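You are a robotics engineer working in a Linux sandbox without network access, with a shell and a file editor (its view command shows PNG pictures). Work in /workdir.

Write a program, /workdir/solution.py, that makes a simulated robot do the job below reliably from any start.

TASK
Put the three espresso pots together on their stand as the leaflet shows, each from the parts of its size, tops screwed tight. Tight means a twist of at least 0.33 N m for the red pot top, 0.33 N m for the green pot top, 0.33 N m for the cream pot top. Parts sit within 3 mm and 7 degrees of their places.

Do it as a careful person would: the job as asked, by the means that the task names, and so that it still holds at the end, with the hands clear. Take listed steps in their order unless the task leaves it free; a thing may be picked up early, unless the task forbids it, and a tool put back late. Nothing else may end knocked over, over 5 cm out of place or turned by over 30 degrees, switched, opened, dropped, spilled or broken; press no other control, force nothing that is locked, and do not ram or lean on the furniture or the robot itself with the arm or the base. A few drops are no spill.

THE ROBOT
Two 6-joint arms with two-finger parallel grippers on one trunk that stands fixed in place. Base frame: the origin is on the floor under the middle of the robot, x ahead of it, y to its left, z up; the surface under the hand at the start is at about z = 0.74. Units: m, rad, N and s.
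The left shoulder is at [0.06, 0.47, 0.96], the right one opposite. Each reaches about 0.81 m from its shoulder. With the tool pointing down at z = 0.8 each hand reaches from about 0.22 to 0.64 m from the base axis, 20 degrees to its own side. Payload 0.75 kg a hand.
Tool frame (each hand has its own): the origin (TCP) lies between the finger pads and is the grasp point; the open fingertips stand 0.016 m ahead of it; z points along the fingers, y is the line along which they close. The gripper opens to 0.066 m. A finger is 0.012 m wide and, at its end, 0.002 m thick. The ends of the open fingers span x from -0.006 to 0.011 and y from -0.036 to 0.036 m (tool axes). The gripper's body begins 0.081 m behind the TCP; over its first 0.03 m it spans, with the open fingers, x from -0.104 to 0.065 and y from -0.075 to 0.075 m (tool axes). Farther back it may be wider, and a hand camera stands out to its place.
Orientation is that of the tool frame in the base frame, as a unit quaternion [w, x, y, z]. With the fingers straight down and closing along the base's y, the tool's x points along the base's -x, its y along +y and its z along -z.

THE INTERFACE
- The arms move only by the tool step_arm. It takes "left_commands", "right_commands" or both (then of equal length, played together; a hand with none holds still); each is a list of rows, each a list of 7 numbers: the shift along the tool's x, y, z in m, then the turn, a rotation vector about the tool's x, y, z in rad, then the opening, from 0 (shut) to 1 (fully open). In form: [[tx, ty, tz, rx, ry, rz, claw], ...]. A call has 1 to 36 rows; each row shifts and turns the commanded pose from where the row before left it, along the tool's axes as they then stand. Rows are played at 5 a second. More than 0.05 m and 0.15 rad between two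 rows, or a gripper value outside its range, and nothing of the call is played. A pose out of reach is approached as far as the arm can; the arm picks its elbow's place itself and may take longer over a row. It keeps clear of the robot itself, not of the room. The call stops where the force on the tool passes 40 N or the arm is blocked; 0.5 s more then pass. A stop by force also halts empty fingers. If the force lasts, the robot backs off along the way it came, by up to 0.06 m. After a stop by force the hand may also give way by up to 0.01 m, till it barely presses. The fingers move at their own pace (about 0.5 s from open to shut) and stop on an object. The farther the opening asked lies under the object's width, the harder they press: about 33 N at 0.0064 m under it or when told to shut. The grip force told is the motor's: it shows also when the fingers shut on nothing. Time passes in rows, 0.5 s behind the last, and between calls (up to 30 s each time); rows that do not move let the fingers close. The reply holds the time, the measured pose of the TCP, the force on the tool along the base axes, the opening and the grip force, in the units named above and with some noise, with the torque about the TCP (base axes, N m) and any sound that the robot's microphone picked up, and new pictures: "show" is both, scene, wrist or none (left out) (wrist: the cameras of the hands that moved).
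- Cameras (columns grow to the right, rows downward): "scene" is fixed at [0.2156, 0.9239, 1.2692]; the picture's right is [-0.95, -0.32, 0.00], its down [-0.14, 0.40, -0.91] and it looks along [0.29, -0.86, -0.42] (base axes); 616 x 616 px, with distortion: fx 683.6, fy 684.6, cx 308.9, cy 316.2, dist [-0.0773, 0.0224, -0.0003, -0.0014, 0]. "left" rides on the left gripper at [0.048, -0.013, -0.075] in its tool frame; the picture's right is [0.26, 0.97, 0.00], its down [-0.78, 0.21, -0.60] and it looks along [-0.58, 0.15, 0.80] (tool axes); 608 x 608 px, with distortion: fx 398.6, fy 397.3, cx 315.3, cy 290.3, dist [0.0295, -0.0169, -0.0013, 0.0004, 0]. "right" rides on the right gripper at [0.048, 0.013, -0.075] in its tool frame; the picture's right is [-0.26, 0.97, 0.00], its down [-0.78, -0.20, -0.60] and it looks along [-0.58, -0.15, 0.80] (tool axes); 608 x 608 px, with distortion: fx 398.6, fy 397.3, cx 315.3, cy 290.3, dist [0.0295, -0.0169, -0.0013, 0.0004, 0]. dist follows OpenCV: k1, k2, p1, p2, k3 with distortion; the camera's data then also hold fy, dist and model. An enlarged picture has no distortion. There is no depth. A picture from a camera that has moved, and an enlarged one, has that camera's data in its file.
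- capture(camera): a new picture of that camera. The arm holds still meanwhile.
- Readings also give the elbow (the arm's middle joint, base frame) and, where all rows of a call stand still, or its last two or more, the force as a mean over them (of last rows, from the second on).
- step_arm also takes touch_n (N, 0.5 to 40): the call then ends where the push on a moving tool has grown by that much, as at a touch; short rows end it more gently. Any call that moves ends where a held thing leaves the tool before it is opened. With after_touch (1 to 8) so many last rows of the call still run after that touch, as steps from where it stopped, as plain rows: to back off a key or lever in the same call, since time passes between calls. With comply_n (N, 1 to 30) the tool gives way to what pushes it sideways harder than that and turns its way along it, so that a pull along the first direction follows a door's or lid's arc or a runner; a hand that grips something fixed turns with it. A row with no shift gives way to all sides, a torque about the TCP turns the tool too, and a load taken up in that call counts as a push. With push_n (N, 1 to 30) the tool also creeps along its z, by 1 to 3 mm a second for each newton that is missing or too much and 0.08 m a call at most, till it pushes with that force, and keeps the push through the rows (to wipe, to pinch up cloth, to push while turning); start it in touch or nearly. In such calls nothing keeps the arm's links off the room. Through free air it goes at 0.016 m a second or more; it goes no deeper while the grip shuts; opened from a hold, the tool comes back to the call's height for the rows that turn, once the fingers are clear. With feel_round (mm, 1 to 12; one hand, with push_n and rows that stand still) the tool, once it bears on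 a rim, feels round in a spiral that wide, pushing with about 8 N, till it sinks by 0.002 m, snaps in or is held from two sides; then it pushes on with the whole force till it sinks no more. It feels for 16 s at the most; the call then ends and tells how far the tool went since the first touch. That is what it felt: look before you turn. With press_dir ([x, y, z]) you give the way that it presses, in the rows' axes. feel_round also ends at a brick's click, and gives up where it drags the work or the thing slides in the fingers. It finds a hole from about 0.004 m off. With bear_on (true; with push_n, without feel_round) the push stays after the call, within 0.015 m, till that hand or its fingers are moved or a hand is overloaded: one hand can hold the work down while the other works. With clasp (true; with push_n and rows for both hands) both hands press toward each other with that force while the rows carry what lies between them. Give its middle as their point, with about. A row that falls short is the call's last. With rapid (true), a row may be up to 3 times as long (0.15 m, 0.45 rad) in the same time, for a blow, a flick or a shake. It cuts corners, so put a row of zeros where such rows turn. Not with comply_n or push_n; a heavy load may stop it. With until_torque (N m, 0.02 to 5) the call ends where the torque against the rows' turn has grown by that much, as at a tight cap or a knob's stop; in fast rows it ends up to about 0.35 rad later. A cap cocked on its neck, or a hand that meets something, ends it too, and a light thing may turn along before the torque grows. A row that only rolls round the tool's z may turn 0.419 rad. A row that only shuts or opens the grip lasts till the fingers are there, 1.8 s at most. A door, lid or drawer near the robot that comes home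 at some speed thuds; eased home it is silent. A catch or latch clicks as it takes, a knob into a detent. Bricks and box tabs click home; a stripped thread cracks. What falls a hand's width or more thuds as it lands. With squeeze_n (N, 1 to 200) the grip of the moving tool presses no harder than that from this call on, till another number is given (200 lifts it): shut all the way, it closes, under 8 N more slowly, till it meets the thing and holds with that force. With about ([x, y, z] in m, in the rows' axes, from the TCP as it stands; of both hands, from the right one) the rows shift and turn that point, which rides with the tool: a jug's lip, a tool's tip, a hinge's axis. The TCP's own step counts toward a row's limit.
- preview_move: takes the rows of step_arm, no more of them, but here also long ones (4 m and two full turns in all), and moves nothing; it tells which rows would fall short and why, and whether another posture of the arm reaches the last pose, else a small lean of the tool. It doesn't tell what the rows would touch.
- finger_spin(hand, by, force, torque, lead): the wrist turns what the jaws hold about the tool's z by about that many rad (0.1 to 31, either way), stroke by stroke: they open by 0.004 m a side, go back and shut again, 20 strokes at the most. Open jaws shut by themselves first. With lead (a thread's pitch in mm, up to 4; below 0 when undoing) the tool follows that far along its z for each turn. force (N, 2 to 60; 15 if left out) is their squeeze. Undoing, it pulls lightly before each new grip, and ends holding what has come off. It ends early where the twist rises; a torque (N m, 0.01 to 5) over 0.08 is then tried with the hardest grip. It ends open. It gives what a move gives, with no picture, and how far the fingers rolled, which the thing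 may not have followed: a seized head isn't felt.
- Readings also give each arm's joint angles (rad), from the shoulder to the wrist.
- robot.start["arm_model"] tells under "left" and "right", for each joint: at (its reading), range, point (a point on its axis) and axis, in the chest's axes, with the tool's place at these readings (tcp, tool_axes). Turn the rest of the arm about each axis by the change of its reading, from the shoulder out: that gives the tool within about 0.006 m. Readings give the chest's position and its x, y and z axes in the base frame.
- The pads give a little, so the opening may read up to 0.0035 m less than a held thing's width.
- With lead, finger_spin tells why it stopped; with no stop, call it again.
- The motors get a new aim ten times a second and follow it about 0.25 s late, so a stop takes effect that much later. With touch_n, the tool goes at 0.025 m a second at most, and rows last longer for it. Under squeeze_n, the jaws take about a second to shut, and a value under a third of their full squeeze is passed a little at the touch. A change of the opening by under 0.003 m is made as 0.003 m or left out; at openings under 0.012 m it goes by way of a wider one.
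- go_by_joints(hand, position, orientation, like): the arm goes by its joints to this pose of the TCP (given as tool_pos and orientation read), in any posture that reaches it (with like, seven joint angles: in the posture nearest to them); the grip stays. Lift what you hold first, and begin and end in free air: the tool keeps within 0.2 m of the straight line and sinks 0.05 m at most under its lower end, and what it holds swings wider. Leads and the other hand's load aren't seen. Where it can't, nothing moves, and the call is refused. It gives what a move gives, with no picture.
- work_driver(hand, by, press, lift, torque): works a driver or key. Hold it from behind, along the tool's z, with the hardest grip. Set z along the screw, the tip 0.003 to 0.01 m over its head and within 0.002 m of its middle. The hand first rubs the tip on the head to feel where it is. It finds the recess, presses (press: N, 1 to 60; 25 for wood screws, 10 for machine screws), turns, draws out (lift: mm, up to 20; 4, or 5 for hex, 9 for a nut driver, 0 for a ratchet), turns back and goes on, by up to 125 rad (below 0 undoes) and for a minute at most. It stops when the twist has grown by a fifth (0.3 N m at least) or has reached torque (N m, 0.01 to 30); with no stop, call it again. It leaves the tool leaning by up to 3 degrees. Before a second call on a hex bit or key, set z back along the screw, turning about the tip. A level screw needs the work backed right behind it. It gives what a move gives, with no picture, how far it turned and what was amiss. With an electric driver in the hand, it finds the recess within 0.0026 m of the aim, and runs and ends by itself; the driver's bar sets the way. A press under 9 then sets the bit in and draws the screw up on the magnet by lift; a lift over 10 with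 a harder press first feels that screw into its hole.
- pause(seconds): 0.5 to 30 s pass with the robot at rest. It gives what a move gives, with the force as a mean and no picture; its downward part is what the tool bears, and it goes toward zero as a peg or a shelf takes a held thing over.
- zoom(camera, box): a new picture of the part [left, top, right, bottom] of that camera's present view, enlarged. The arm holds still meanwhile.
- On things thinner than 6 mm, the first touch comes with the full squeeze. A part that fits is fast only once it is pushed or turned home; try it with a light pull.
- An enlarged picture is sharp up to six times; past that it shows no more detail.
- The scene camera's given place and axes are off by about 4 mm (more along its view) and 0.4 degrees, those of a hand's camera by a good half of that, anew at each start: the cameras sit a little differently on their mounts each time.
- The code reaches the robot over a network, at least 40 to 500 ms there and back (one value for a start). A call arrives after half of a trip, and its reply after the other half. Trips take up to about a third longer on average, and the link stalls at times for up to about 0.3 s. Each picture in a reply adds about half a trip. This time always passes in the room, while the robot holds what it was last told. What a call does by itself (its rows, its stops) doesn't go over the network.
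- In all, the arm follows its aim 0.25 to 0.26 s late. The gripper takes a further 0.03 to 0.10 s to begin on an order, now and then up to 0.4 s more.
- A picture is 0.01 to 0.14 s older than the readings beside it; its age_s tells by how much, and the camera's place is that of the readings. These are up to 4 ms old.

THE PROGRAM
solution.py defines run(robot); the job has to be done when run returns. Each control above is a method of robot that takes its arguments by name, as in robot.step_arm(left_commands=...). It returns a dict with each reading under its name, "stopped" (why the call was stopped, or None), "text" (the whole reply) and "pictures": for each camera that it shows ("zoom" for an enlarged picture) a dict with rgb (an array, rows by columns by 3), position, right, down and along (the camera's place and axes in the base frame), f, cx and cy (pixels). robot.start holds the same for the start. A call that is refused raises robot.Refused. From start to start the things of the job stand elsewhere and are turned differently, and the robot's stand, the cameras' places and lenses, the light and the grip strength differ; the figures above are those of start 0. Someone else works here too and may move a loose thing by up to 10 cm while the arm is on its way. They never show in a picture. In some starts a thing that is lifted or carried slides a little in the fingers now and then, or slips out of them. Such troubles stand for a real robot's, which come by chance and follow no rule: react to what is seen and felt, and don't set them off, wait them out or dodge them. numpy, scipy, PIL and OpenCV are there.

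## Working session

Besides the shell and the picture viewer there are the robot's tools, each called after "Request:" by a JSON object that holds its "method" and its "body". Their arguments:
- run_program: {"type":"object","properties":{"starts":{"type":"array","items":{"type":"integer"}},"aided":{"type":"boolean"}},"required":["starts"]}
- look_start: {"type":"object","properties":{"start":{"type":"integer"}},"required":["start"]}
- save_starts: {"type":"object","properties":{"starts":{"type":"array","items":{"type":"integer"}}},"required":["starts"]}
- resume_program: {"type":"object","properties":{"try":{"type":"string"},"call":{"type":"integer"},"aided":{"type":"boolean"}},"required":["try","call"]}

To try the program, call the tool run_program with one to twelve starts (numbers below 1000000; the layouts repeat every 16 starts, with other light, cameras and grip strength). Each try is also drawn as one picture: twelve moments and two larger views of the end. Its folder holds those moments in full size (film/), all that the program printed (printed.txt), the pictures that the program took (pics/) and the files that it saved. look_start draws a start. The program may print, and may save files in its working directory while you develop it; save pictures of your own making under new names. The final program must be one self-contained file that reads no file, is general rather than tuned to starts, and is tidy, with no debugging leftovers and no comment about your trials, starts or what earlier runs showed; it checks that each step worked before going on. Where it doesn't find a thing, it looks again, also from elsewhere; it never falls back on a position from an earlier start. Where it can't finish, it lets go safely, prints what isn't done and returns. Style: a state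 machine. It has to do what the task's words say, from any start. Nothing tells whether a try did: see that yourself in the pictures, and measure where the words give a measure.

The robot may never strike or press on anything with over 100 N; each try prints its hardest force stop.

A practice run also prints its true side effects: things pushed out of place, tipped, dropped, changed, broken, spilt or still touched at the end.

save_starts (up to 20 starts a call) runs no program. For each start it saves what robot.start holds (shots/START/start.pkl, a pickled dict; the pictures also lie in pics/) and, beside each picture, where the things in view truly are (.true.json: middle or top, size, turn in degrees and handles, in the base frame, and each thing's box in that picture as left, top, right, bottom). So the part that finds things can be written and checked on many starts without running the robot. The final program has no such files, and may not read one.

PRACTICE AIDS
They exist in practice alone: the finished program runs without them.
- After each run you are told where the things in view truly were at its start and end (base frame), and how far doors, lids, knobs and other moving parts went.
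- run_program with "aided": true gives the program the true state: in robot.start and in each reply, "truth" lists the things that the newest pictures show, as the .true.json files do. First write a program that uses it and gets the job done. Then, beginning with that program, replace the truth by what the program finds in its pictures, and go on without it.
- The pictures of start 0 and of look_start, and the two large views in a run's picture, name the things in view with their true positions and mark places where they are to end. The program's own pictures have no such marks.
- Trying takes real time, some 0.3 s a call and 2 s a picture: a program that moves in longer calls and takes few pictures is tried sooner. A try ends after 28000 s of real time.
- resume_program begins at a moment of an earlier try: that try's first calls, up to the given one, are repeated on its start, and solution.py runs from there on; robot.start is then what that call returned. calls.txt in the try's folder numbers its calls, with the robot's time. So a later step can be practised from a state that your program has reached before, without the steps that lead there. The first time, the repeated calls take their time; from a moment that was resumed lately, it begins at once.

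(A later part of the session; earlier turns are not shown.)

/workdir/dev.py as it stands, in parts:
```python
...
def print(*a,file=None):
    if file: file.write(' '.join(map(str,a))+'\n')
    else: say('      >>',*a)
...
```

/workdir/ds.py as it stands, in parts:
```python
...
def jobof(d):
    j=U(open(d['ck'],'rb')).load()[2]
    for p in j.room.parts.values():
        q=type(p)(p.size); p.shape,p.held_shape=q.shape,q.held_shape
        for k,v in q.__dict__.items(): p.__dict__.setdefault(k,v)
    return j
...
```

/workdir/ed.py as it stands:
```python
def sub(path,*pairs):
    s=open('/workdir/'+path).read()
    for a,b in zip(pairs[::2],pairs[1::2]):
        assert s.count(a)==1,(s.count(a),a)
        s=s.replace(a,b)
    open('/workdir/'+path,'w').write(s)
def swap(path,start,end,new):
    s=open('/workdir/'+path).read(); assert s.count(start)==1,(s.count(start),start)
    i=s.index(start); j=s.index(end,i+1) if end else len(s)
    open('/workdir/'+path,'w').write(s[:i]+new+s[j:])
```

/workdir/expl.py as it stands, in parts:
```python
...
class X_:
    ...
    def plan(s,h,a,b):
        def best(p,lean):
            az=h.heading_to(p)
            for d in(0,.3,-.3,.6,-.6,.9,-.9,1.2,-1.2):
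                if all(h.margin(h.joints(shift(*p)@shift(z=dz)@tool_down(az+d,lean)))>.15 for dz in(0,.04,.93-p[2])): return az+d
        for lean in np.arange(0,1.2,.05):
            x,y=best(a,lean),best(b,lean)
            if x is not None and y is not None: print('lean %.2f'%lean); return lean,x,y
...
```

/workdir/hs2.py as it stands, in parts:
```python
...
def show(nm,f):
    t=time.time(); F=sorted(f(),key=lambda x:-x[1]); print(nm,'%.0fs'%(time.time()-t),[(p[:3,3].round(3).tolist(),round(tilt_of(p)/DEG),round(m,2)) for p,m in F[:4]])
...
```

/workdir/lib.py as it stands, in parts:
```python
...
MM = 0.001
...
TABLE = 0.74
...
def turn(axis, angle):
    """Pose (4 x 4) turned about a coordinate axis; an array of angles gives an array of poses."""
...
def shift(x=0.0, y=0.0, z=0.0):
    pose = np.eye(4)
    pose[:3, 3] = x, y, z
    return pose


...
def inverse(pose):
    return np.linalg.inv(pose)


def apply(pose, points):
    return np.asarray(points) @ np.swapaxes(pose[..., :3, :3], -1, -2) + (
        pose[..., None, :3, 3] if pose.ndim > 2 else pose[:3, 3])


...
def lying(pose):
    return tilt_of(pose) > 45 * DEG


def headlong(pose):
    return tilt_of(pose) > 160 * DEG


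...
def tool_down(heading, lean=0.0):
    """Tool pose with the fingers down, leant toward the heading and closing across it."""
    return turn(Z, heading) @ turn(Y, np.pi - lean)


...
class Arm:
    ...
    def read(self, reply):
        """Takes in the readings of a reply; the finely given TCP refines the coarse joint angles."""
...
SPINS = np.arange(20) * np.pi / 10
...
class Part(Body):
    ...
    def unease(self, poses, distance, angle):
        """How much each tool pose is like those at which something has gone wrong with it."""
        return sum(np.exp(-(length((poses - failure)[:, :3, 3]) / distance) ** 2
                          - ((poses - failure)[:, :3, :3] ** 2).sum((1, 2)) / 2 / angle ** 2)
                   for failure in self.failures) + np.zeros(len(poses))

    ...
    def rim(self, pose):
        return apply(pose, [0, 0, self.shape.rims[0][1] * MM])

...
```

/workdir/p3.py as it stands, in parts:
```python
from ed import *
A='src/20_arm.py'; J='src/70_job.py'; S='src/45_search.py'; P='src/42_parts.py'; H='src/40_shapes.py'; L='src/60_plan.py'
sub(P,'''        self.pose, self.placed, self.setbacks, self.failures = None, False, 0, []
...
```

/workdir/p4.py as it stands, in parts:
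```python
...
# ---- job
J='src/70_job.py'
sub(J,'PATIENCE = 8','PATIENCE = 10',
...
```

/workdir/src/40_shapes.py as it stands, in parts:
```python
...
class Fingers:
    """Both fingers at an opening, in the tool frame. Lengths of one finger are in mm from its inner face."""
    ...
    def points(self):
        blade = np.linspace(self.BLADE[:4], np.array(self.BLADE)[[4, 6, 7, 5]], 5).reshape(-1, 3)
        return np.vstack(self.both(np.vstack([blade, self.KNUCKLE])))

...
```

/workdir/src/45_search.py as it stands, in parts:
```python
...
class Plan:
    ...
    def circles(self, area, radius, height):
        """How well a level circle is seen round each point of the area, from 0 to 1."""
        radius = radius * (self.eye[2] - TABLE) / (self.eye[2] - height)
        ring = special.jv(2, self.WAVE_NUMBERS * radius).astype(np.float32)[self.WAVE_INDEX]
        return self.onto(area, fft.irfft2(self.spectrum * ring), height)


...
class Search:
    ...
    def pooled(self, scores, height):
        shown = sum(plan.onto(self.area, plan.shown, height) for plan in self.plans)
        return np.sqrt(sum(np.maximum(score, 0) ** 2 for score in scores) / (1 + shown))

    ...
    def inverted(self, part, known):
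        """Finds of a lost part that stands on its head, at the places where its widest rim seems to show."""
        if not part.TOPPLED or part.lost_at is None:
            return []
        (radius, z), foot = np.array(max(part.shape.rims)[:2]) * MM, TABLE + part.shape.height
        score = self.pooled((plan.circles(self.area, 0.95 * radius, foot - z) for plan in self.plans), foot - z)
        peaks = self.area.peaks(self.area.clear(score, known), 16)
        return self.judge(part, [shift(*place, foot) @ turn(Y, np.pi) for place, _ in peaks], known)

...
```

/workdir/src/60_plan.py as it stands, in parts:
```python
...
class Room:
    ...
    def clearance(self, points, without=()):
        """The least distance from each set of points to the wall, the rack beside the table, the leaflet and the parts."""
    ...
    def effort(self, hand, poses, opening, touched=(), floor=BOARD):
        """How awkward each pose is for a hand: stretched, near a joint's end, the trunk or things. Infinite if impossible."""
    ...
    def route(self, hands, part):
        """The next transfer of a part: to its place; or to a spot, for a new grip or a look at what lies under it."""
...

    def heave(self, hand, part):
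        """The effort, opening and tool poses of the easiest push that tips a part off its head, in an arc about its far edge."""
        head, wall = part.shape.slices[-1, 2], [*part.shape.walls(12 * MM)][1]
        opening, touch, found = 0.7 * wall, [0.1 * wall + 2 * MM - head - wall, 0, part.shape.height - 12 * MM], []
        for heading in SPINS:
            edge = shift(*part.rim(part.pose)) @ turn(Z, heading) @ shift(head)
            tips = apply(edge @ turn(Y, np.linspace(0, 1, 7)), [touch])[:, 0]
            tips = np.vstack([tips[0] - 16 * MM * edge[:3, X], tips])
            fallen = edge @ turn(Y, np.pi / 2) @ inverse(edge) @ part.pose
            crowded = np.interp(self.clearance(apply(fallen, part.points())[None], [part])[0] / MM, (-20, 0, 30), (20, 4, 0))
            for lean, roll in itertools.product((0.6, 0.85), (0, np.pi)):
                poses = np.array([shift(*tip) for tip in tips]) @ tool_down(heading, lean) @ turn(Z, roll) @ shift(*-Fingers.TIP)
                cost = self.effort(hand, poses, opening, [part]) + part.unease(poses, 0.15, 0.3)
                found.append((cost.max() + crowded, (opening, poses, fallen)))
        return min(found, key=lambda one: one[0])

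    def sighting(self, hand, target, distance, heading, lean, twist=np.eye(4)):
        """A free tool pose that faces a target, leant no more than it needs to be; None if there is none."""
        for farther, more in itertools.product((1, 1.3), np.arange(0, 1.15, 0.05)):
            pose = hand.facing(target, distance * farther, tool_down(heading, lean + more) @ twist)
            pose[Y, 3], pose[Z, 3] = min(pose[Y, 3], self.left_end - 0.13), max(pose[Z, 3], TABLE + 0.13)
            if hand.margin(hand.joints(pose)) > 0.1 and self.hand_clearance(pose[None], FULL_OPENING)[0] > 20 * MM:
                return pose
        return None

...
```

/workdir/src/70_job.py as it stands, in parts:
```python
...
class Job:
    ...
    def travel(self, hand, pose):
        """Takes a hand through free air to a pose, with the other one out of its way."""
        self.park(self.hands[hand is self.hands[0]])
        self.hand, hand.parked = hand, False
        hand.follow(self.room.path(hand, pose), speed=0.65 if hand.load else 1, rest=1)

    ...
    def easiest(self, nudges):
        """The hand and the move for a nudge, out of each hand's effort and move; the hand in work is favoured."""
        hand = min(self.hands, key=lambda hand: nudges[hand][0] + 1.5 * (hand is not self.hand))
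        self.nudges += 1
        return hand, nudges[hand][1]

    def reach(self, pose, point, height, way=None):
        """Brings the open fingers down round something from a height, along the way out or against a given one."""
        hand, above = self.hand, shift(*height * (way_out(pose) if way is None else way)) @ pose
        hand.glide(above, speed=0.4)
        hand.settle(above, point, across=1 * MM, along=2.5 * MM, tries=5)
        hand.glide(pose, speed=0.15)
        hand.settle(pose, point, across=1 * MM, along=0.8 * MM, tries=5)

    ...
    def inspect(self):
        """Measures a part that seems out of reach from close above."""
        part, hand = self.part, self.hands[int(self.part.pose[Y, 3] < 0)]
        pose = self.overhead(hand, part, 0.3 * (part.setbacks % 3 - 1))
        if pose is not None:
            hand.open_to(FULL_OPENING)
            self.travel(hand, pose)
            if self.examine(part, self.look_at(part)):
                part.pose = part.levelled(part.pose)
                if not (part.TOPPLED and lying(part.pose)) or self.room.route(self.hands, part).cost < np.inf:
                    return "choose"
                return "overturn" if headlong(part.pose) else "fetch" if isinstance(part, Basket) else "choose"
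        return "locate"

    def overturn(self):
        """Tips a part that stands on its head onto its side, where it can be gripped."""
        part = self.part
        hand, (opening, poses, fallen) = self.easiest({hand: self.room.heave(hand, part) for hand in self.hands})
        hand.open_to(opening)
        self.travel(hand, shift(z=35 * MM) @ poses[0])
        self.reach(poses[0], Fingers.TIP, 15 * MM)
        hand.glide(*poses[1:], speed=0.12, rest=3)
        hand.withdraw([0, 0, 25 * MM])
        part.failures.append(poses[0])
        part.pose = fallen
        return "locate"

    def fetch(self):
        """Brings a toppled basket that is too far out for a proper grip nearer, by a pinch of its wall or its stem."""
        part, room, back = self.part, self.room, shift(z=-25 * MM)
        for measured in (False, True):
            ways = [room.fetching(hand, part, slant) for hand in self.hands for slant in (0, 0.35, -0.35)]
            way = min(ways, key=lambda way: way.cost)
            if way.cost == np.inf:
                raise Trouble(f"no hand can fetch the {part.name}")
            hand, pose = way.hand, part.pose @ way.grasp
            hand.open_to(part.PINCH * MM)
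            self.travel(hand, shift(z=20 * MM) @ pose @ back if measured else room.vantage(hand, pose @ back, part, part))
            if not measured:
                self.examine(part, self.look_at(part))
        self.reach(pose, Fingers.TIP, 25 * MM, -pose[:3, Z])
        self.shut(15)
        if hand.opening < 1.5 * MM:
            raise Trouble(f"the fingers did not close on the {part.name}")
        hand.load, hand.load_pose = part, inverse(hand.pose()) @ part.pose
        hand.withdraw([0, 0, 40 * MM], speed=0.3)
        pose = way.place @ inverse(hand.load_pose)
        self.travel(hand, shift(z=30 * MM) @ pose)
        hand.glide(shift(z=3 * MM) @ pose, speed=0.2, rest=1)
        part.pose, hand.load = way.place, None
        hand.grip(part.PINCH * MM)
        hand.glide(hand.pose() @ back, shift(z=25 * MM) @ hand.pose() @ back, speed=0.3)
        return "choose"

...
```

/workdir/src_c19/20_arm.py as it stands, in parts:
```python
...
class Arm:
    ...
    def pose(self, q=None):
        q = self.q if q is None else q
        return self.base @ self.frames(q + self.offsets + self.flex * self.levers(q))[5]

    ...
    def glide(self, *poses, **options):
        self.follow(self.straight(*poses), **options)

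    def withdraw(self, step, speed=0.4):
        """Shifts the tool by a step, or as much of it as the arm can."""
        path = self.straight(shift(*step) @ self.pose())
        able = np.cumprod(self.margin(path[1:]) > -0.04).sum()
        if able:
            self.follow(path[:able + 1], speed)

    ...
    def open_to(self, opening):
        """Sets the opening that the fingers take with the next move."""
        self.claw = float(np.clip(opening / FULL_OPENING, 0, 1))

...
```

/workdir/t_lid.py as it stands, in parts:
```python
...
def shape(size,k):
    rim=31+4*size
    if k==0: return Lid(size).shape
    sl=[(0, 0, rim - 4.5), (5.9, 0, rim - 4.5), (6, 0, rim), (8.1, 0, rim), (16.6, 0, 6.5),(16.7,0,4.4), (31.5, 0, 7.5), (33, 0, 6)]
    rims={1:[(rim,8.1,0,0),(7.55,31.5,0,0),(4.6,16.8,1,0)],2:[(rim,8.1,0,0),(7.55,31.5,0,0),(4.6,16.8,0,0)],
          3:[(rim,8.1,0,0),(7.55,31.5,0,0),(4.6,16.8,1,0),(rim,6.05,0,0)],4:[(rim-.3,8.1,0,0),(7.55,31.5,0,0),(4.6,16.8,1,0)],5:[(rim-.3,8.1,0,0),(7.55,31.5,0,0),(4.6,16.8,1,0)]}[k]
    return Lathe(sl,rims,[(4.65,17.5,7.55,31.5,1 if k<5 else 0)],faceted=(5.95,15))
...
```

View /workdir/v/a.png

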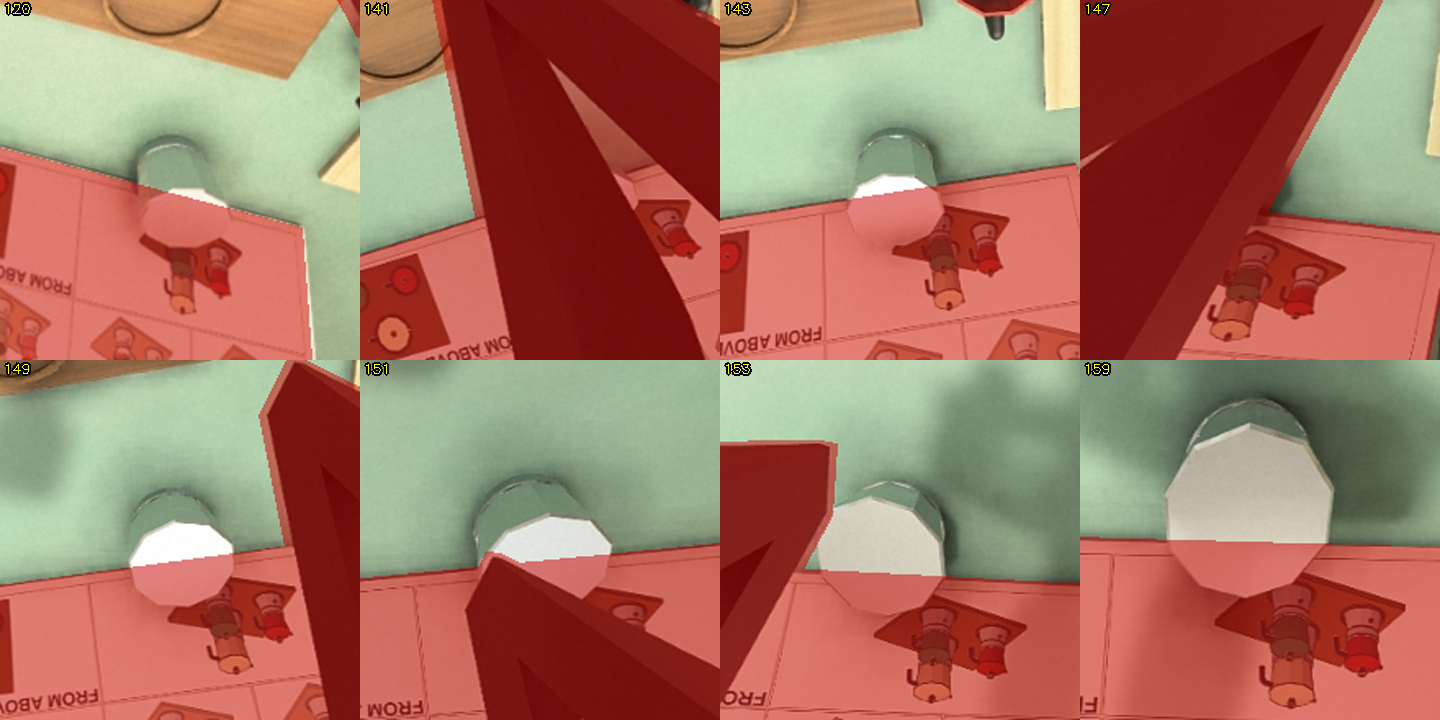

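```bash
cd /workdir; sed -n 1,156p src/60_plan.py; sed -n 260,340p src/42_parts.py; sed -n 80,99p src/10_base.py
```

```text
# ---------------------------------------------------------------- planning

Transfer = namedtuple("Transfer", "cost hand grasp place final")
Strokes = namedtuple("Strokes", "cost hand heading lean half")


def box_points(*spans):
    """Points on the faces of a box given in mm."""
    axes = [np.linspace(low, high, int((high - low) / 28) + 2) for low, high in spans]
    return np.array([point for point in itertools.product(*axes) if any(map(tuple.__contains__, spans, point))]) * MM


class Room:
    """Where everything is, and how well a hand can work there."""

    WALL, RACK, TALLEST, DETOUR = 0.88, 0.53, TABLE + 85 * MM, 1.8
    TRUNK = np.array([0.24, 0.3, 0.885])    # the corner of the room that a wrist leaves to the robot's body
    BODY = np.vstack([box_points((-24, 30), (-76, 76), (-104, -72)), box_points((45, 65), (-26, 26), (-92, -67)),
                      box_points((-110, -45), (-30, 30), (-142, -92)), box_points((-38, 36), (-38, 38), (-220, -125))])

    def __init__(self):
        self.stand, self.seats, self.leaflet, self.bare, self.left_end = None, [], None, [], 0.58
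        self.parts = {(kind, size): kind(size) for kind in STEPS + (Cup,) for size in range(3)}

    def known(self, *without):
        return [part for part in self.parts.values() if part.pose is not None and part not in without]

    def pot(self, size):
        """The parts of a pot that are in their places, from the bottom up."""
        return [self.parts[kind, size] for kind in STEPS if self.parts[kind, size].placed]

    def suspect(self, size):
        """The uppermost part of a pot, if it may have been disturbed."""
        return next((part for part in self.pot(size)[-1:] if part.suspect), None)

    def on_pot(self, part):
        """Whether a loose part lies on top of its pot."""
        return (part.pose is not None and part.lowest(part.pose) > TABLE + 30 * MM
                and length((part.rim(part.pose) - self.seats[part.size].pose[:3, 3])[:2]) < 45 * MM)

    def set_stand(self, pose):
        self.stand = pose
        self.seats = [Body(ring, pose @ shift(*seat)) for ring, seat in zip(Stand.RINGS, Stand.SEATS)]

    def seat_of(self, part):
        return self.parts[part.RESTS_ON, part.size] if part.RESTS_ON else self.seats[part.size]

    def place_of(self, part):
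        """Where a part belongs: upright, on the axis of what takes it."""
        seat = self.seat_of(part)
        return shift(*apply(seat.pose, [0, 0, seat.shape.height])) @ shift(z=part.level) @ turn(Z, yaw_of(seat.pose))

    def clearance(self, points, without=()):
        """The least distance from each set of points to the wall, the rack beside the table, the leaflet and the parts."""
        least = np.minimum(self.WALL - points[..., X], np.maximum(self.left_end - points[..., Y], self.RACK - points[..., X])).min(-1)
        if self.leaflet is not None:
            x, y, z = np.moveaxis(apply(inverse(self.leaflet @ Leaflet.FACE), points), -1, 0)
            least = np.minimum(least, np.max([-x, np.abs(y) - Leaflet.HALF_WIDTH, z - Leaflet.HEIGHT], 0).min(-1))
        for part in self.known(*without):
            close = (length(points - part.pose[:3, 3]) < 0.14).any(-1)
            if close.any():
                least[close] = np.minimum(least[close], part.distance(points[close]).min(-1))
        return least

    def hand_clearance(self, poses, opening, touched=(), floor=BOARD):
        """The clearance of a hand at each pose. The fingers may be near the touched parts and the floor."""
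        fingers, body = apply(poses, Fingers(opening).points()), apply(poses, self.BODY)
        least = np.min([self.clearance(fingers, touched) + 3 * MM, self.clearance(body), body[..., Z].min(-1) - BOARD], 0)
        return np.where(fingers[..., Z].min(-1) < floor, -1, least)

    def effort(self, hand, poses, opening, touched=(), floor=BOARD):
        """How awkward each pose is for a hand: stretched, near a joint's end, the trunk or things. Infinite if impossible."""
        q = hand.joints(np.stack([poses, shift(z=30 * MM) @ poses]))
        margin, cost = hand.margin(q).min(0), np.full(len(poses), np.inf)
        able = margin > -0.01
        if able.any():
            gap = self.hand_clearance(poses[able], opening, touched, floor)
            cramped = (np.abs(apply(poses[able], [[0, 0, -HAND]])[:, 0]) < self.TRUNK).all(-1)
            cost[able] = (10 * cramped + 3 * np.maximum(1.3 - q[0, able, 2], 0) ** 2
                          + np.interp(margin[able], (-0.01, 0.04, 0.25), (5, 0.42, 0))
                          + 0.03 * length(q[0, able, 3::2]) + 0.02 * length((q[0, able] - hand.q)[:, 3::2])
                          + np.interp(gap / MM, (-7, -2, 4, 16), (30, 8, 0.75, 0), left=np.inf))
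        return cost

    def taking(self, hand, part, pose, grasps):
        """The effort of each grasp (in the part's frame) of a part at a pose."""
        touched = [part] + [other for other in self.pot(part.size) if length(other.pose[:2, 3] - pose[:2, 3]) < 20 * MM]
        poses, floor = pose @ grasps, min(part.lowest(pose) - 2 * MM, BOARD + 8 * MM)
        return self.effort(hand, poses, part.width + 14 * MM, touched, floor) + 0.2 * part.unease(poses, 0.15, 0.3)

    def snags(self, part, poses):
        """The cost of the fingertips running into a part's pot, as they close at each tool pose."""
        ends = apply(poses, np.vstack([Fingers(part.width + gap * MM).ends() for gap in (0, 4, 9, 14)]))
        depths = [other.shape.depths(apply(inverse(other.pose), ends)).max(-1) for other in self.pot(part.size)]
        return np.interp(np.max(depths, 0) / MM, (-1.5, 3.5), (0, 3)) if depths and self.on_pot(part) else 0

    def putting(self, hand, part, place, grasp, spins):
        """The least effort of bringing a part, held by a grasp, to a place, and the place turned accordingly."""
        places = place @ turn(Z, spins)
        cost = self.taking(hand, part, place, turn(Z, spins) @ grasp)
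        return cost.min(), places[cost.argmin()]

    def transfer(self, hand, part, pose, place, final, spins):
        """The easiest way for a hand to take a part from a pose to a place."""
        best, weight = Transfer(np.inf, hand, None, None, final), 1.5 if final else 1
        for pitch in sorted(part.PITCHES, key=abs):
            awkward = part.AWKWARD * pitch ** 2 + 0.2 * max(-pitch, 0)
            for grasps in part.grasps(pitch) if awkward < best.cost else ():
                cost = awkward + self.taking(hand, part, pose, grasps) + self.snags(part, pose @ grasps)
                if cost.min() < best.cost:
                    further, turned = self.putting(hand, part, place, grasps[cost.argmin()], spins)
                    if cost.min() + weight * further < best.cost:
                        best = Transfer(cost.min() + weight * further, hand, grasps[cost.argmin()], turned, final)
        return best

    def spots(self, part):
        """Free places, on the stand's deck or the bare table, at which a part can be set down on its way."""
        rings = np.array([ring.radius for ring in Stand.RINGS])
        found = [self.stand @ shift(*spot) for spot in Stand.SPOTS
                 if not lying(part.pose) and (length(Stand.SEATS - spot) - rings).min() > part.shape.radius + 2 * MM]
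        found = [pose for pose in found if not near(self.known(part), pose, 60 * MM)]
        for pose in self.bare:
            if len(found) < 8 and all(length(pose[:2, 3] - other[:2, 3]) > 0.07 for other in found):
                found += [] if near(self.known(part), pose, 0.11) else [pose]
        return found

    def route(self, hands, part):
        """The next transfer of a part: to its place; or to a spot, for a new grip or a look at what lies under it."""
        place = self.place_of(part)
        best = min((self.transfer(hand, part, part.pose, place, True, part.SPINS) for hand in hands), key=lambda way: way.cost)
        best, spots = best._replace(cost=best.cost + 20 * bool(self.suspect(part.size))), self.spots(part)
        stops = [(spot, part.SPINS) for spot in spots]
        if lying(part.pose):
            stops += [(spot @ turn(Z, spin) @ resting, [0])
                      for spot in spots[:4] for spin in SPINS[::2] for resting in part.restings()[:1]]
        detour = self.DETOUR + 0.5 * part.TIPPY
        for stop, spins in stops if best.cost > detour + 0.5 else ():
            way = min((self.transfer(hand, part, part.pose, stop, False, spins) for hand in hands), key=lambda way: way.cost)
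            for hand in hands if way.cost + detour < best.cost else ():
                cost = way.cost + detour + self.transfer(hand, part, way.place, place, True, part.SPINS).cost
                best = way._replace(cost=cost) if cost < best.cost else best
        return best

    def fetching(self, hand, basket, slant):
        """The easiest way for a hand to bring a toppled basket to a free spot by a pinch."""
        pinches, low, opening = basket.pinches(slant), basket.lowest(basket.pose), basket.PINCH * MM
        poses = basket.pose @ pinches
        cost = self.effort(hand, poses, opening, [basket], low - 2 * MM) + basket.unease(poses, 0.15, 0.3)
        lie = shift(*-apply(basket.pose, basket.middle)[:2], -low) @ basket.pose
        places = np.vstack([spot @ turn(Z, SPINS) @ lie for spot in self.spots(basket)])
        further = self.effort(hand, places @ pinches[cost.argmin()], opening, [basket], TABLE - 4 * MM)
        return Transfer(cost.min() + further.min() + 6 * abs(slant), hand, pinches[cost.argmin()], places[further.argmin()], False)

    def strokes(self, hands, top):
    TOPPLED, COLOURS, SQUEEZE, ENTRY, SLACK = (86,), (RED, GREEN, CREAM), 200, 13, 6
    RESTS_ON, PITCHES, AWKWARD, HANDLE = Boiler, np.arange(-8, 9) / 10, 2.0, -np.pi / 10
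    PLAY = 0.002, 0.002, 0.002, 0.05, 0.05, 0.05

    def form(self, wider, taller):
        rim, waist, collar, top = 31.05 + wider, 24.5 + wider, 26.6 + wider, 63 + taller
        self.width, self.depth, self.slope = 2.6 * MM, 14 * MM, np.arctan2(rim - waist, top - 18)
        self.level, self.span, self.tight = -3.5 * MM, (2 * rim - 26) * MM, False
        self.turned, self.twists, self.push, self.drift = 0.0, [], 14, 0.0
        return Lathe([(0, 0, collar), (16, 0, collar), (17.9, 0, waist), (18, waist - 2.55, waist), (top, rim - 2.55, rim)],
                     [(rim, top, 0, 0), (rim - 2.55, top, 1, 0), (collar, 0.5, 0, 0), (waist + 0.05, 18.4, 0, 0)],
                     faceted=(17.5, top + 1), ribs=[(waist + 0.1, 18.5, rim + 0.05, top)])

    def grasps(self, pitch):
        """It is too wide for the gripper, and is taken by a side that has neither handle nor spout."""
        wall = (self.shape.radius - self.width / 2) * np.cos(np.pi / 10) - self.depth * np.tan(self.slope)
        sides = turn(Z, self.HANDLE + np.array([1, 2, 3, 4, 6, 7, 8, 9]) * np.pi / 5)
        return [sides @ shift(wall, 0, self.shape.height - self.depth) @ turn(Y, self.slope) @ turn(Z, way * np.pi / 2)
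                @ shift(x=8 * MM * np.sin(pitch)) @ tool_down(0, pitch) @ shift(*-Fingers.TIP) for way in (1, -1)]

    def oriented(self, pose, views):
        """The pose turned by whole sides, so that the handle is where the views show a dark grey stripe."""
        poses, score = pose @ turn(Z, SPINS[::2]), np.r_[0.1, np.zeros(9)]
        stripes = [(self.shape.radius + out * MM, side * MM, self.shape.height - 7 * MM)
                   for side in (-10, 0, 10) for out in (8, 12, 16, 20)]
        for view in views:
            pixels = view.project(apply(poses @ turn(Z, self.HANDLE), stripes))
            left, middle, right = np.log(view.sample(pixels) + 8).reshape(10, 3, 4, 3).swapaxes(0, 1)
            darker = np.clip(np.minimum(left.max(-1), right.max(-1)) - middle.max(-1), -0.1, 0.6)
            score += ((darker * (np.ptp(middle, axis=-1) < 0.35) - 0.1) * view.shows(pixels)[:, 4:8]).mean(1)
        return poses[score.argmax()]

    def distance(self, points):
        handle = apply(self.pose @ turn(Z, self.HANDLE), [self.shape.radius + 12 * MM, 0, self.shape.height - 15 * MM])
        return np.minimum(super().distance(points), length(points - handle) - 20 * MM)

    def rises(self):
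        """By how much the twist of each stroke lay over that of the first, free-running ones."""
        return np.array(self.twists) - (np.median(self.twists[:5]) if self.twists else 0)

    def hub(self, lean):
        """The point of the tool that stays in the middle of the rim while the spread fingers turn the top.

        Fingers that lean far stay back a little, to keep their tips off the far wall.
        """
        back = max(0, lean - 0.5) * (18 - 4 * self.size)
        return np.array([2 + 12 * lean - back * np.cos(lean), 0, back * np.sin(lean)]) * MM

    def spread(self, way, shares):
        """The tool poses at these shares (from 1 to -1) of a stroke."""
        rim = shift(*apply(self.pose, [0, 0, self.shape.height]))
        return rim @ tool_down(way.heading + way.half * np.asarray(shares), way.lean) @ shift(*-self.hub(way.lean))


class Lid(Part):
    LIFTS, LEAST, PATCH, COLOURS, SQUEEZE = (0, 4, 8), 0.45, (0.55, 0.8), (RED, GREEN, CREAM), 20
    RESTS_ON, level, SPINS, ENTRY = Top, -6 * MM, SPINS[::2], 9

    def form(self, wider, taller):
        rim = 31 + wider
        self.width, self.depth, self.bite = 15 * MM, 4 * MM, 7 * MM
        return Lathe([(0, 0, rim - 4.5), (5.9, 0, rim - 4.5), (6, 0, rim), (8.1, 0, rim), (16.6, 0, 6.5), (16.7, 0, 4.4),
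                      (31.5, 0, 7.5), (33, 0, 6)],
                     [(rim, 8.1, 0, 0), (7.55, 31.5, 0, 0), (4.6, 16.8, 0, 0)], [(4.65, 17.5, 7.55, 31.5, 1)], faceted=(5.95, 15))


class Cup(Part):
    """A holder on the tray: no part of a pot, but in the way."""

    LIFTS, LEAST, COLOURS = (8,), 0.5, (BROWN,) * 3

    def form(self, wider, taller):
        outer, top = 19.2 + wider, 27 + taller
        return Lathe([(0, outer - 4, outer), (top, outer - 4, outer)],
                     [(outer - 4, top, 1, 0), (outer, top, 0, 0), (outer, 0.3, 0, 0)], [(outer, 0, outer, top, 0)])


STEPS = Boiler, Basket, Gasket, Disc, Top, Lid

def tilt_of(pose):
    return np.arccos(np.clip(pose[2, 2], -1, 1))


def lying(pose):
    return tilt_of(pose) > 45 * DEG


def headlong(pose):
    return tilt_of(pose) > 160 * DEG


def yaw_of(pose):
    return np.arctan2(pose[1, 0] - pose[0, 1], pose[0, 0] + pose[1, 1])


def tool_down(heading, lean=0.0):
    """Tool pose with the fingers down, leant toward the heading and closing across it."""
    return turn(Z, heading) @ turn(Y, np.pi - lean)
```

```bash
cd /workdir; python3 - <<'E'
from ed import *
swap('src/60_plan.py','    def heave(','    def sighting(','''    def tipping(self, hand, boiler):
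        """The effort, tool poses and outcome of the easiest press on the edge of its foot that tips a boiler off its neck."""
        found = []
        for heading in SPINS:
            edge = shift(*boiler.rim(boiler.pose)) @ turn(Z, heading) @ shift(boiler.width / 2)
            tips = apply(edge @ turn(Y, np.linspace(0, 0.9, 7)), [[4 * MM, 0, boiler.shape.height - 5 * MM]])[:, 0]
            tips = np.vstack([tips[0] + [0, 0, 9 * MM], tips, tips[-1] + 30 * MM * edge[:3, X]])
            fallen = edge @ turn(Y, np.pi / 2) @ inverse(edge) @ boiler.pose
            crowded = np.interp(self.clearance(apply(fallen, boiler.points())[None], [boiler])[0] / MM, (-20, 0, 30), (20, 4, 0))
            for lean, roll in itertools.product((0, 0.3, 0.6), (0, np.pi)):
                tool = tool_down(heading + np.pi, lean) @ turn(Z, roll) @ shift(*-Fingers.TIP)
                poses = np.array([shift(*tip) @ tool for tip in tips])
                cost = self.effort(hand, poses, 0, [boiler]) + boiler.unease(poses, 0.15, 0.3)
                found.append((cost.max() + crowded, (poses, fallen)))
        return min(found, key=lambda one: one[0])

''')
swap('src/70_job.py','    def overturn(','    def fetch(','''    def overturn(self):
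        """Tips a boiler that stands on its head onto its side, where it can be gripped."""
        boiler = self.part
        hand, (poses, fallen) = self.easiest({hand: self.room.tipping(hand, boiler) for hand in self.hands})
        hand.open_to(0)
        self.travel(hand, shift(z=30 * MM) @ poses[0])
        self.reach(poses[0], Fingers.TIP, 10 * MM)
        hand.glide(*poses[1:], speed=0.12, rest=3)
        hand.withdraw([0, 0, 45 * MM])
        boiler.failures.append(poses[0])
        boiler.pose = fallen
        return "locate"

''')
sub('src/70_job.py','''                if not (part.TOPPLED and lying(part.pose)) or self.room.route(self.hands, part).cost < np.inf:
                    return "choose"
                return "overturn" if headlong(part.pose) else "fetch" if isinstance(part, Basket) else "choose"
''','''                if isinstance(part, Boiler) and headlong(part.pose):
                    return "overturn"
                toppled = isinstance(part, Basket) and lying(part.pose)
                return "fetch" if toppled and self.room.route(self.hands, part).cost == np.inf else "choose"
''')
sub('src/45_search.py','''        """Finds of a lost part that stands on its head, at the places where its widest rim seems to show."""
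        if not part.TOPPLED or part.lost_at is None:
            return []
        (radius, z), foot = np.array(max(part.shape.rims)[:2]) * MM, TABLE + part.shape.height
        score = self.pooled((plan.circles(self.area, 0.95 * radius, foot - z) for plan in self.plans), foot - z)
''','''        """Finds of a lost boiler that stands on its head, at the places where its foot seems to show."""
        if not isinstance(part, Boiler) or part.lost_at is None:
            return []
        foot = TABLE + part.shape.height
        score = self.pooled((plan.circles(self.area, 0.95 * part.shape.radius, foot - 2 * MM) for plan in self.plans), foot)
''')
E
./build.sh > /dev/null
cat > hs3.py <<'E'
from ds import *
import time
run='runs/061_start113'
j=jobof(dict(ck=run+'/ck0127_overturn.pkl')); room=j.room; b=j.part
print(b.pose[:3,3], b.rim(b.pose))
for h in j.hands:
    t=time.time(); c,(P,F)=room.tipping(h,b); print(h.side,c,apply(P,[Fingers.TIP])[:,0].round(3),P[0,:3,2].round(2),apply(F,b.middle),time.time()-t)
E
python3 hs3.py; grep -n "def glide" -A22 src/20_arm.py; grep -n "class Fingers" -A28 src/40_shapes.py
```

```text
[0.64  0.222 0.8  ] [0.64  0.222 0.742]
left 0.07976437731051868 [[0.622 0.247 0.804]
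 [0.622 0.247 0.795]
 [0.618 0.253 0.794]
 [0.613 0.26  0.792]
 [0.609 0.265 0.788]
 [0.605 0.271 0.784]
 [0.602 0.275 0.778]
 [0.599 0.279 0.772]
 [0.581 0.304 0.772]] [ 0.33 -0.46 -0.83] [0.614 0.258 0.769] 0.0994722843170166
right inf [[0.671 0.222 0.804]
 [0.671 0.222 0.795]
 [0.679 0.222 0.794]
 [0.687 0.222 0.792]
 [0.694 0.222 0.788]
 [0.7   0.222 0.784]
 [0.706 0.222 0.778]
 [0.711 0.222 0.772]
 [0.741 0.222 0.772]] [-0.  0. -1.] [0.685 0.222 0.769] 0.03760027885437012
187:    def glide(self, *poses, **options):
188-        self.follow(self.straight(*poses), **options)
189-
190-    def withdraw(self, step, speed=0.4):
191-        """Shifts the tool by a step, or as much of it as the arm can."""
192-        path = self.straight(shift(*step) @ self.pose())
193-        able = np.cumprod(self.margin(path[1:]) > -0.04).sum()
194-        if able:
195-            self.follow(path[:able + 1], speed)
196-
197-    def miss(self, pose, point):
198-        """The step that takes a point of the tool to where this pose has it."""
199-        return between(self.pose() @ shift(*point), pose @ shift(*point))
200-
201-    def inch(self, step, point, scale):
202-        """A small step of a point of the tool, by the joints that are the least likely to stick or jump."""
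203-        slope, wanted = self.jacobian(self.q, point) / scale[:, None], step / scale
204-        best, least = np.zeros(6), np.inf
205-        for chosen in map(np.array, itertools.product((False, True), repeat=6)):
206-            if chosen.any():
207-                change = np.zeros(6)
208-                change[chosen] = np.linalg.lstsq(slope[:, chosen], wanted, rcond=None)[0]
209-                doubt = np.where((change > 0) == self.rising, STEP_DOUBT, REVERSAL_DOUBT) + 0.1 * np.abs(change)
5:class Fingers:
6-    """Both fingers at an opening, in the tool frame. Lengths of one finger are in mm from its inner face."""
7-
8-    TIP, COLOUR = np.array([3.0, 0, 16]) * MM, np.array([1.07, 1, 0.89])
9-    BLADE = [(-1.8, 0, 16), (7.8, 0, 16), (7.8, 2.2, 16), (-1.8, 2.2, 16),
10-             (-19, 4.7, -32), (-19, 23, -32), (22, 4.7, -32), (18, 23, -32)]
11-    KNUCKLE = [(x, y, z) for y in (6.5, 27) for x, z in ((-19, -32), (16, -32), (24, -42), (28, -54), (20, -70), (-27, -58))]
12-
13-    def __init__(self, opening):
14-        self.opening = opening
15-
16-    def both(self, points):
17-        points = np.array(points) * MM + [0, self.opening / 2, 0]
18-        return points, points * [1, -1, 1]
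19-
20-    def hulls(self, margin=0.7 * MM):
21-        return [hull + margin * np.sign(hull - hull.mean(0)) for hull in self.both(self.BLADE) + self.both(self.KNUCKLE)]
22-
23-    def ends(self):
24-        return np.vstack(self.both(np.linspace(self.BLADE[0:4:3], self.BLADE[1:3], 3).reshape(-1, 3)))
25-
26-    def points(self):
27-        blade = np.linspace(self.BLADE[:4], np.array(self.BLADE)[[4, 6, 7, 5]], 5).reshape(-1, 3)
28-        return np.vstack(self.both(np.vstack([blade, self.KNUCKLE])))
29-
30-    def edges(self, eye):
31-        corners = self.both([(4.7, 0, 16), (-0.7, 0, 16), (-2.6, 0.2, 13.7), (-18.3, 4.56, -30),
32-                             (8.42, 2.95, 14), (13.25, 13.42, -10)])
33-        return np.vstack([edge for side, c in zip((1, -1), corners) for edge in (
```

```bash
cd /workdir; python3 - <<'E'
from ed import *
sub('src/60_plan.py','''itertools.product((0, 0.3, 0.6), (0, np.pi)):
                tool = tool_down(heading + np.pi, lean) @ turn(Z, roll) @ shift(*-Fingers.TIP)''','''itertools.product((0.35, 0.6), (0, np.pi)):
                tool = tool_down(heading + np.pi, lean) @ shift(-4 * MM) @ turn(Z, roll) @ shift(*-Fingers.TIP)''')
E
cat > e_h.py <<'E'

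RESUME='060_start113/ck0118_choose.pkl'
def HOOK(job):
    for h in job.hands: h.read(job.robot.start)
    job.part=job.room.parts[Boiler,1]; job.part.pose=shift(0.58,0.22,0.85); job.state='locate'; job.part.setbacks=1
    job.room.parts[Boiler,0].placed=True
def STOP_AT(job):
    return job.state=='choose' and (job.room.parts[Boiler,1].placed or job.robot.n>215 or job.robot.n>130 and job.part.pose is not None and headlong(job.part.pose))
E
./build.sh dev.py e_h.py
```

```text
(no output)
```

Request:
{"method": "resume_program", "body": {"try": "060_start113", "call": 239, "aided": true}}

```text
start 113: the program ran to its end; ended at 658 s after 113 calls; force stops 0; side effects: none; picture: runs/062_start113/film.png
truly, at the start (base frame, m): pot stand middle [0.419, 0.131, 0.749], turned -86.0 degrees; small pot boiler middle [0.452, 0.428, 0.773], turned -165.0 degrees; small coffee basket middle [0.583, -0.025, 0.763], turned -112.0 degrees; small gasket middle [0.408, -0.16, 0.757], turned -90.0 degrees; small filter disc middle [0.328, -0.248, 0.757], turned -90.0 degrees; red pot lid middle [0.49, -0.072, 0.764], turned -90.0 degrees; medium pot boiler middle [0.555, 0.395, 0.777], turned -90.0 degrees; medium coffee basket middle [0.542, -0.332, 0.767], turned 104.0 degrees; medium gasket middle [0.408, -0.248, 0.757], turned -90.0 degrees; medium filter disc middle [0.328, -0.072, 0.757], turned -90.0 degrees; green pot lid middle [0.698, -0.132, 0.756], turned 84.0 degrees; large pot boiler middle [0.296, 0.357, 0.781], turned 41.0 degrees; large coffee basket middle [0.451, -0.35, 0.771], turned -92.0 degrees; large gasket middle [0.408, -0.072, 0.757], turned -90.0 degrees; large filter disc middle [0.328, -0.16, 0.757], turned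 -90.0 degrees; cream pot lid middle [0.49, -0.16, 0.764], turned -90.0 degrees
truly, at the end (base frame, m): pot stand middle [0.419, 0.131, 0.749], turned -86.0 degrees; small pot boiler middle [0.359, 0.2, 0.777], turned 148.0 degrees; small coffee basket middle [0.584, -0.024, 0.763], turned -112.0 degrees; small gasket middle [0.408, -0.16, 0.757], turned -90.0 degrees; small filter disc middle [0.328, -0.248, 0.757], turned -90.0 degrees; red pot lid middle [0.49, -0.072, 0.764], turned -90.0 degrees; medium pot boiler middle [0.611, 0.246, 0.772], turned -120.0 degrees; medium coffee basket middle [0.542, -0.332, 0.767], turned 104.0 degrees; medium gasket middle [0.408, -0.248, 0.757], turned -90.0 degrees; medium filter disc middle [0.328, -0.072, 0.757], turned -90.0 degrees; green pot lid middle [0.698, -0.132, 0.756], turned 84.0 degrees; large pot boiler middle [0.474, 0.136, 0.785], turned 22.0 degrees; large coffee basket middle [0.451, -0.35, 0.771], turned -92.0 degrees; large gasket middle [0.408, -0.072, 0.757], turned -90.0 degrees; large filter disc middle [0.328, -0.16, 0.757], turned -90.0 degrees; cream pot lid middle [0.49, -0.16, 0.764], turned -90.0 degrees
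```

```bash
cd /workdir; cat runs/062_start113/dev.txt | cut -c1-220 | head -150; python3 - <<'E'
import json
for l in map(json.loads,open('runs/062_start113/log.jsonl')):
    if 126<=l['n']<=146:
        t=[(x['centre'],x.get('tilt')) for x in l.get('truth',[]) or [] if x['name']=='medium pot boiler']
        print(l['n'],l['call'],l['kw'].get('left_commands'),l.get('left_tool_pos'),l.get('left_force'),l.get('stopped'),t,l.get('text'))
E
```

```text
118   locate
      cpu 22 s
      >> No hand can take the medium boiler where it is seen.
125   inspect
      examined 127 medium boiler n151 sup 0.56 [0.1, 0.3, 0.3] tilt 179.7
127   overturn
      !! locate None open 0.0
132   locate
      cpu 23 s
      >> No hand can take the medium boiler where it is seen.
      !! locate None open 66.1
138   locate
      cpu 24 s
144 == approach large boiler left cost 0.03 final True pitch 0.10 at [295.7, 354.7, 750.8]
      examined 146 large boiler n214 sup 0.55 [-1.4, 0.7, -0.4] tilt 0.6
146   take
      open 61.2 of 61.3
153   carry
      held_fit 155 large boiler n181 sup 0.57 [2.5, -2.5, -0.4] tilt 1.8
      seat_fit 156 ring n40 sup 0.64 [-0.5, 0.2, -0.0] tilt 0.0
156   lower
      held_fit 158 large boiler n183 sup 0.58 [0.0, -0.1, -0.1] tilt 0.2
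      settled 158 162 True [-0.2, 0.4, -4.0]
      sink 162 167 [2.0, -1.3, 3.7] q [-0.7   0.74  1.23  0.03  1.1   0.15]
169   verify
      examined 171 large boiler n213 sup 0.53 [0.3, 0.6, 3.1] tilt 0.7
      placed_fit 171 large boiler n215 sup 0.46 [0.6, 0.3, 0.6] tilt 0.1
      >> The large boiler is in its place.
      offset [0.5, 0.3, -0.0] choose True True TRUE [-0.0, 1.3, 0.0] tilt 0 yaw 22.0 (0)
      >> No hand can take the medium boiler where it is seen.
171   inspect
      examined 173 medium boiler n124 sup 0.57 [-0.8, 0.7, 1.4] tilt 98.9
      >> No hand can take the medium boiler where it is seen.
173   inspect
      examined 175 medium boiler n120 sup 0.57 [2.2, -0.3, -3.4] tilt 97.9
      >> No hand can take the medium boiler where it is seen.
      !! locate None open 66.1
175   locate
      cpu 24 s
      >> No hand can take the medium boiler where it is seen.
181   inspect
      examined 183 medium boiler n124 sup 0.56 [0.6, 0.9, 0.3] tilt 98.4
      >> No hand can take the medium boiler where it is seen.
183   inspect
      examined 185 medium boiler n120 sup 0.58 [0.6, 0.4, 0.2] tilt 98.4
      >> No hand can take the medium boiler where it is seen.
      !! locate None open 66.1
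185   locate
      cpu 23 s
      >> No hand can take the medium boiler where it is seen.
191   inspect
      examined 193 medium boiler n124 sup 0.56 [0.1, -0.5, 0.2] tilt 98.3
      >> No hand can take the medium boiler where it is seen.
193   inspect
      examined 195 medium boiler n119 sup 0.60 [0.2, 0.3, -0.8] tilt 98.3
195 == approach small basket left cost 1.88 final True pitch 0.90 at [582.4, -29.0, 738.8]
      examined 197 small basket n178 sup 0.86 [-3.5, -0.5, 2.9] tilt 0.3
197   take
      unsettled 200 205 [0.7, 0.5, 1.6, -3.8, -1.7, 5.0]
      open 42.6 of 43.5
208   carry
      held_fit 210 small basket n182 sup 0.78 [1.2, 0.6, 0.8] tilt 3.0
      seat_fit 211 small boiler n129 sup 0.28 [3.9, 0.4, 0.0] tilt 6.1
      seat_fit 211 small boiler n122 sup 0.29 [2.9, 0.4, -0.1] tilt 6.1
      >> In state carry: the place of the small basket is not seen
      !! recover None open 42.6
211   recover
214   carry
      held_fit 216 small basket n183 sup 0.73 [0.1, 0.1, 0.0] tilt 0.4
      seat_fit 217 small boiler n132 sup 0.27 [1.9, 1.2, -0.2] tilt 6.1
      seat_fit 217 small boiler n133 sup 0.26 [2.0, 1.2, -0.2] tilt 6.1
      >> In state carry: the place of the small basket is not seen
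      !! recover None open 42.6
217   recover
220   carry
      held_fit 222 small basket n182 sup 0.75 [-0.6, 2.1, 2.0] tilt 2.2
222   lower
      held_fit 224 small basket n183 sup 0.77 [0.1, 0.0, -0.0] tilt 0.6
      settled 224 225 True [-0.2, -0.3, 2.7]
      sink 225 229 [1.0, -0.2, 0.9] q [-0.72  1.09  0.93 -0.58  0.29  0.72]
126 step_arm 6 [0.5774, 0.251, 0.9347] [7.2, -4.5, 6.3] None [([0.641, 0.228, 0.769], 180)] None
127 zoom None None None None [([0.641, 0.228, 0.769], 180)] None
128 step_arm 6 [0.6168, 0.241, 0.8503] [5.6, -2.0, 4.6] None [([0.641, 0.228, 0.769], 180)] None
129 step_arm 3 [0.6178, 0.2417, 0.8317] [4.3, -2.5, 6.0] None [([0.641, 0.228, 0.769], 180)] None
130 step_arm 4 [0.6172, 0.2423, 0.8191] [5.0, -1.7, 5.1] None [([0.641, 0.228, 0.769], 180)] None
131 step_arm 24 [0.5591, 0.2813, 0.7877] [15.2, -6.3, -6.2] None [([0.611, 0.246, 0.772], 99)] None
132 step_arm 5 [0.5577, 0.282, 0.83] [-1.4, -0.7, -8.0] None [([0.611, 0.246, 0.772], 99)] None
133 step_arm 8 [0.5635, 0.2903, 0.9694] [-24.5, 10.2, -8.1] None [([0.611, 0.246, 0.772], 99)] None
134 capture None None None None [([0.611, 0.246, 0.772], 99)] None
135 step_arm 5 [0.5564, 0.1927, 0.96] [-9.1, 4.1, -0.1] None [([0.611, 0.246, 0.772], 99)] None
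136 capture None None None None [([0.611, 0.246, 0.772], 99)] None
137 step_arm 6 [0.5075, 0.229, 0.9754] [-25.4, 14.4, -8.8] None [([0.611, 0.246, 0.772], 99)] None
138 capture None None None None [([0.611, 0.246, 0.772], 99)] None
139 step_arm 6 [0.5757, 0.2383, 0.9586] [26.7, -13.4, 5.0] None [([0.611, 0.246, 0.772], 99)] None
140 capture None None None None [([0.611, 0.246, 0.772], 99)] None
141 step_arm 5 [0.5207, 0.1599, 0.9649] [-6.8, 6.0, -1.7] None [([0.611, 0.246, 0.772], 99)] None
142 capture None None None None [([0.611, 0.246, 0.772], 99)] None
143 step_arm 6 [0.5349, 0.282, 0.9732] [25.1, -10.8, 4.5] None [([0.611, 0.246, 0.772], 99)] None
144 capture None None None None [([0.611, 0.246, 0.772], 99)] None
145 step_arm 12 [0.2738, 0.3792, 0.8592] [12.0, -3.7, -3.1] None [([0.611, 0.246, 0.772], 99)] None
146 zoom None None None None [([0.611, 0.246, 0.772], 99)] None
```

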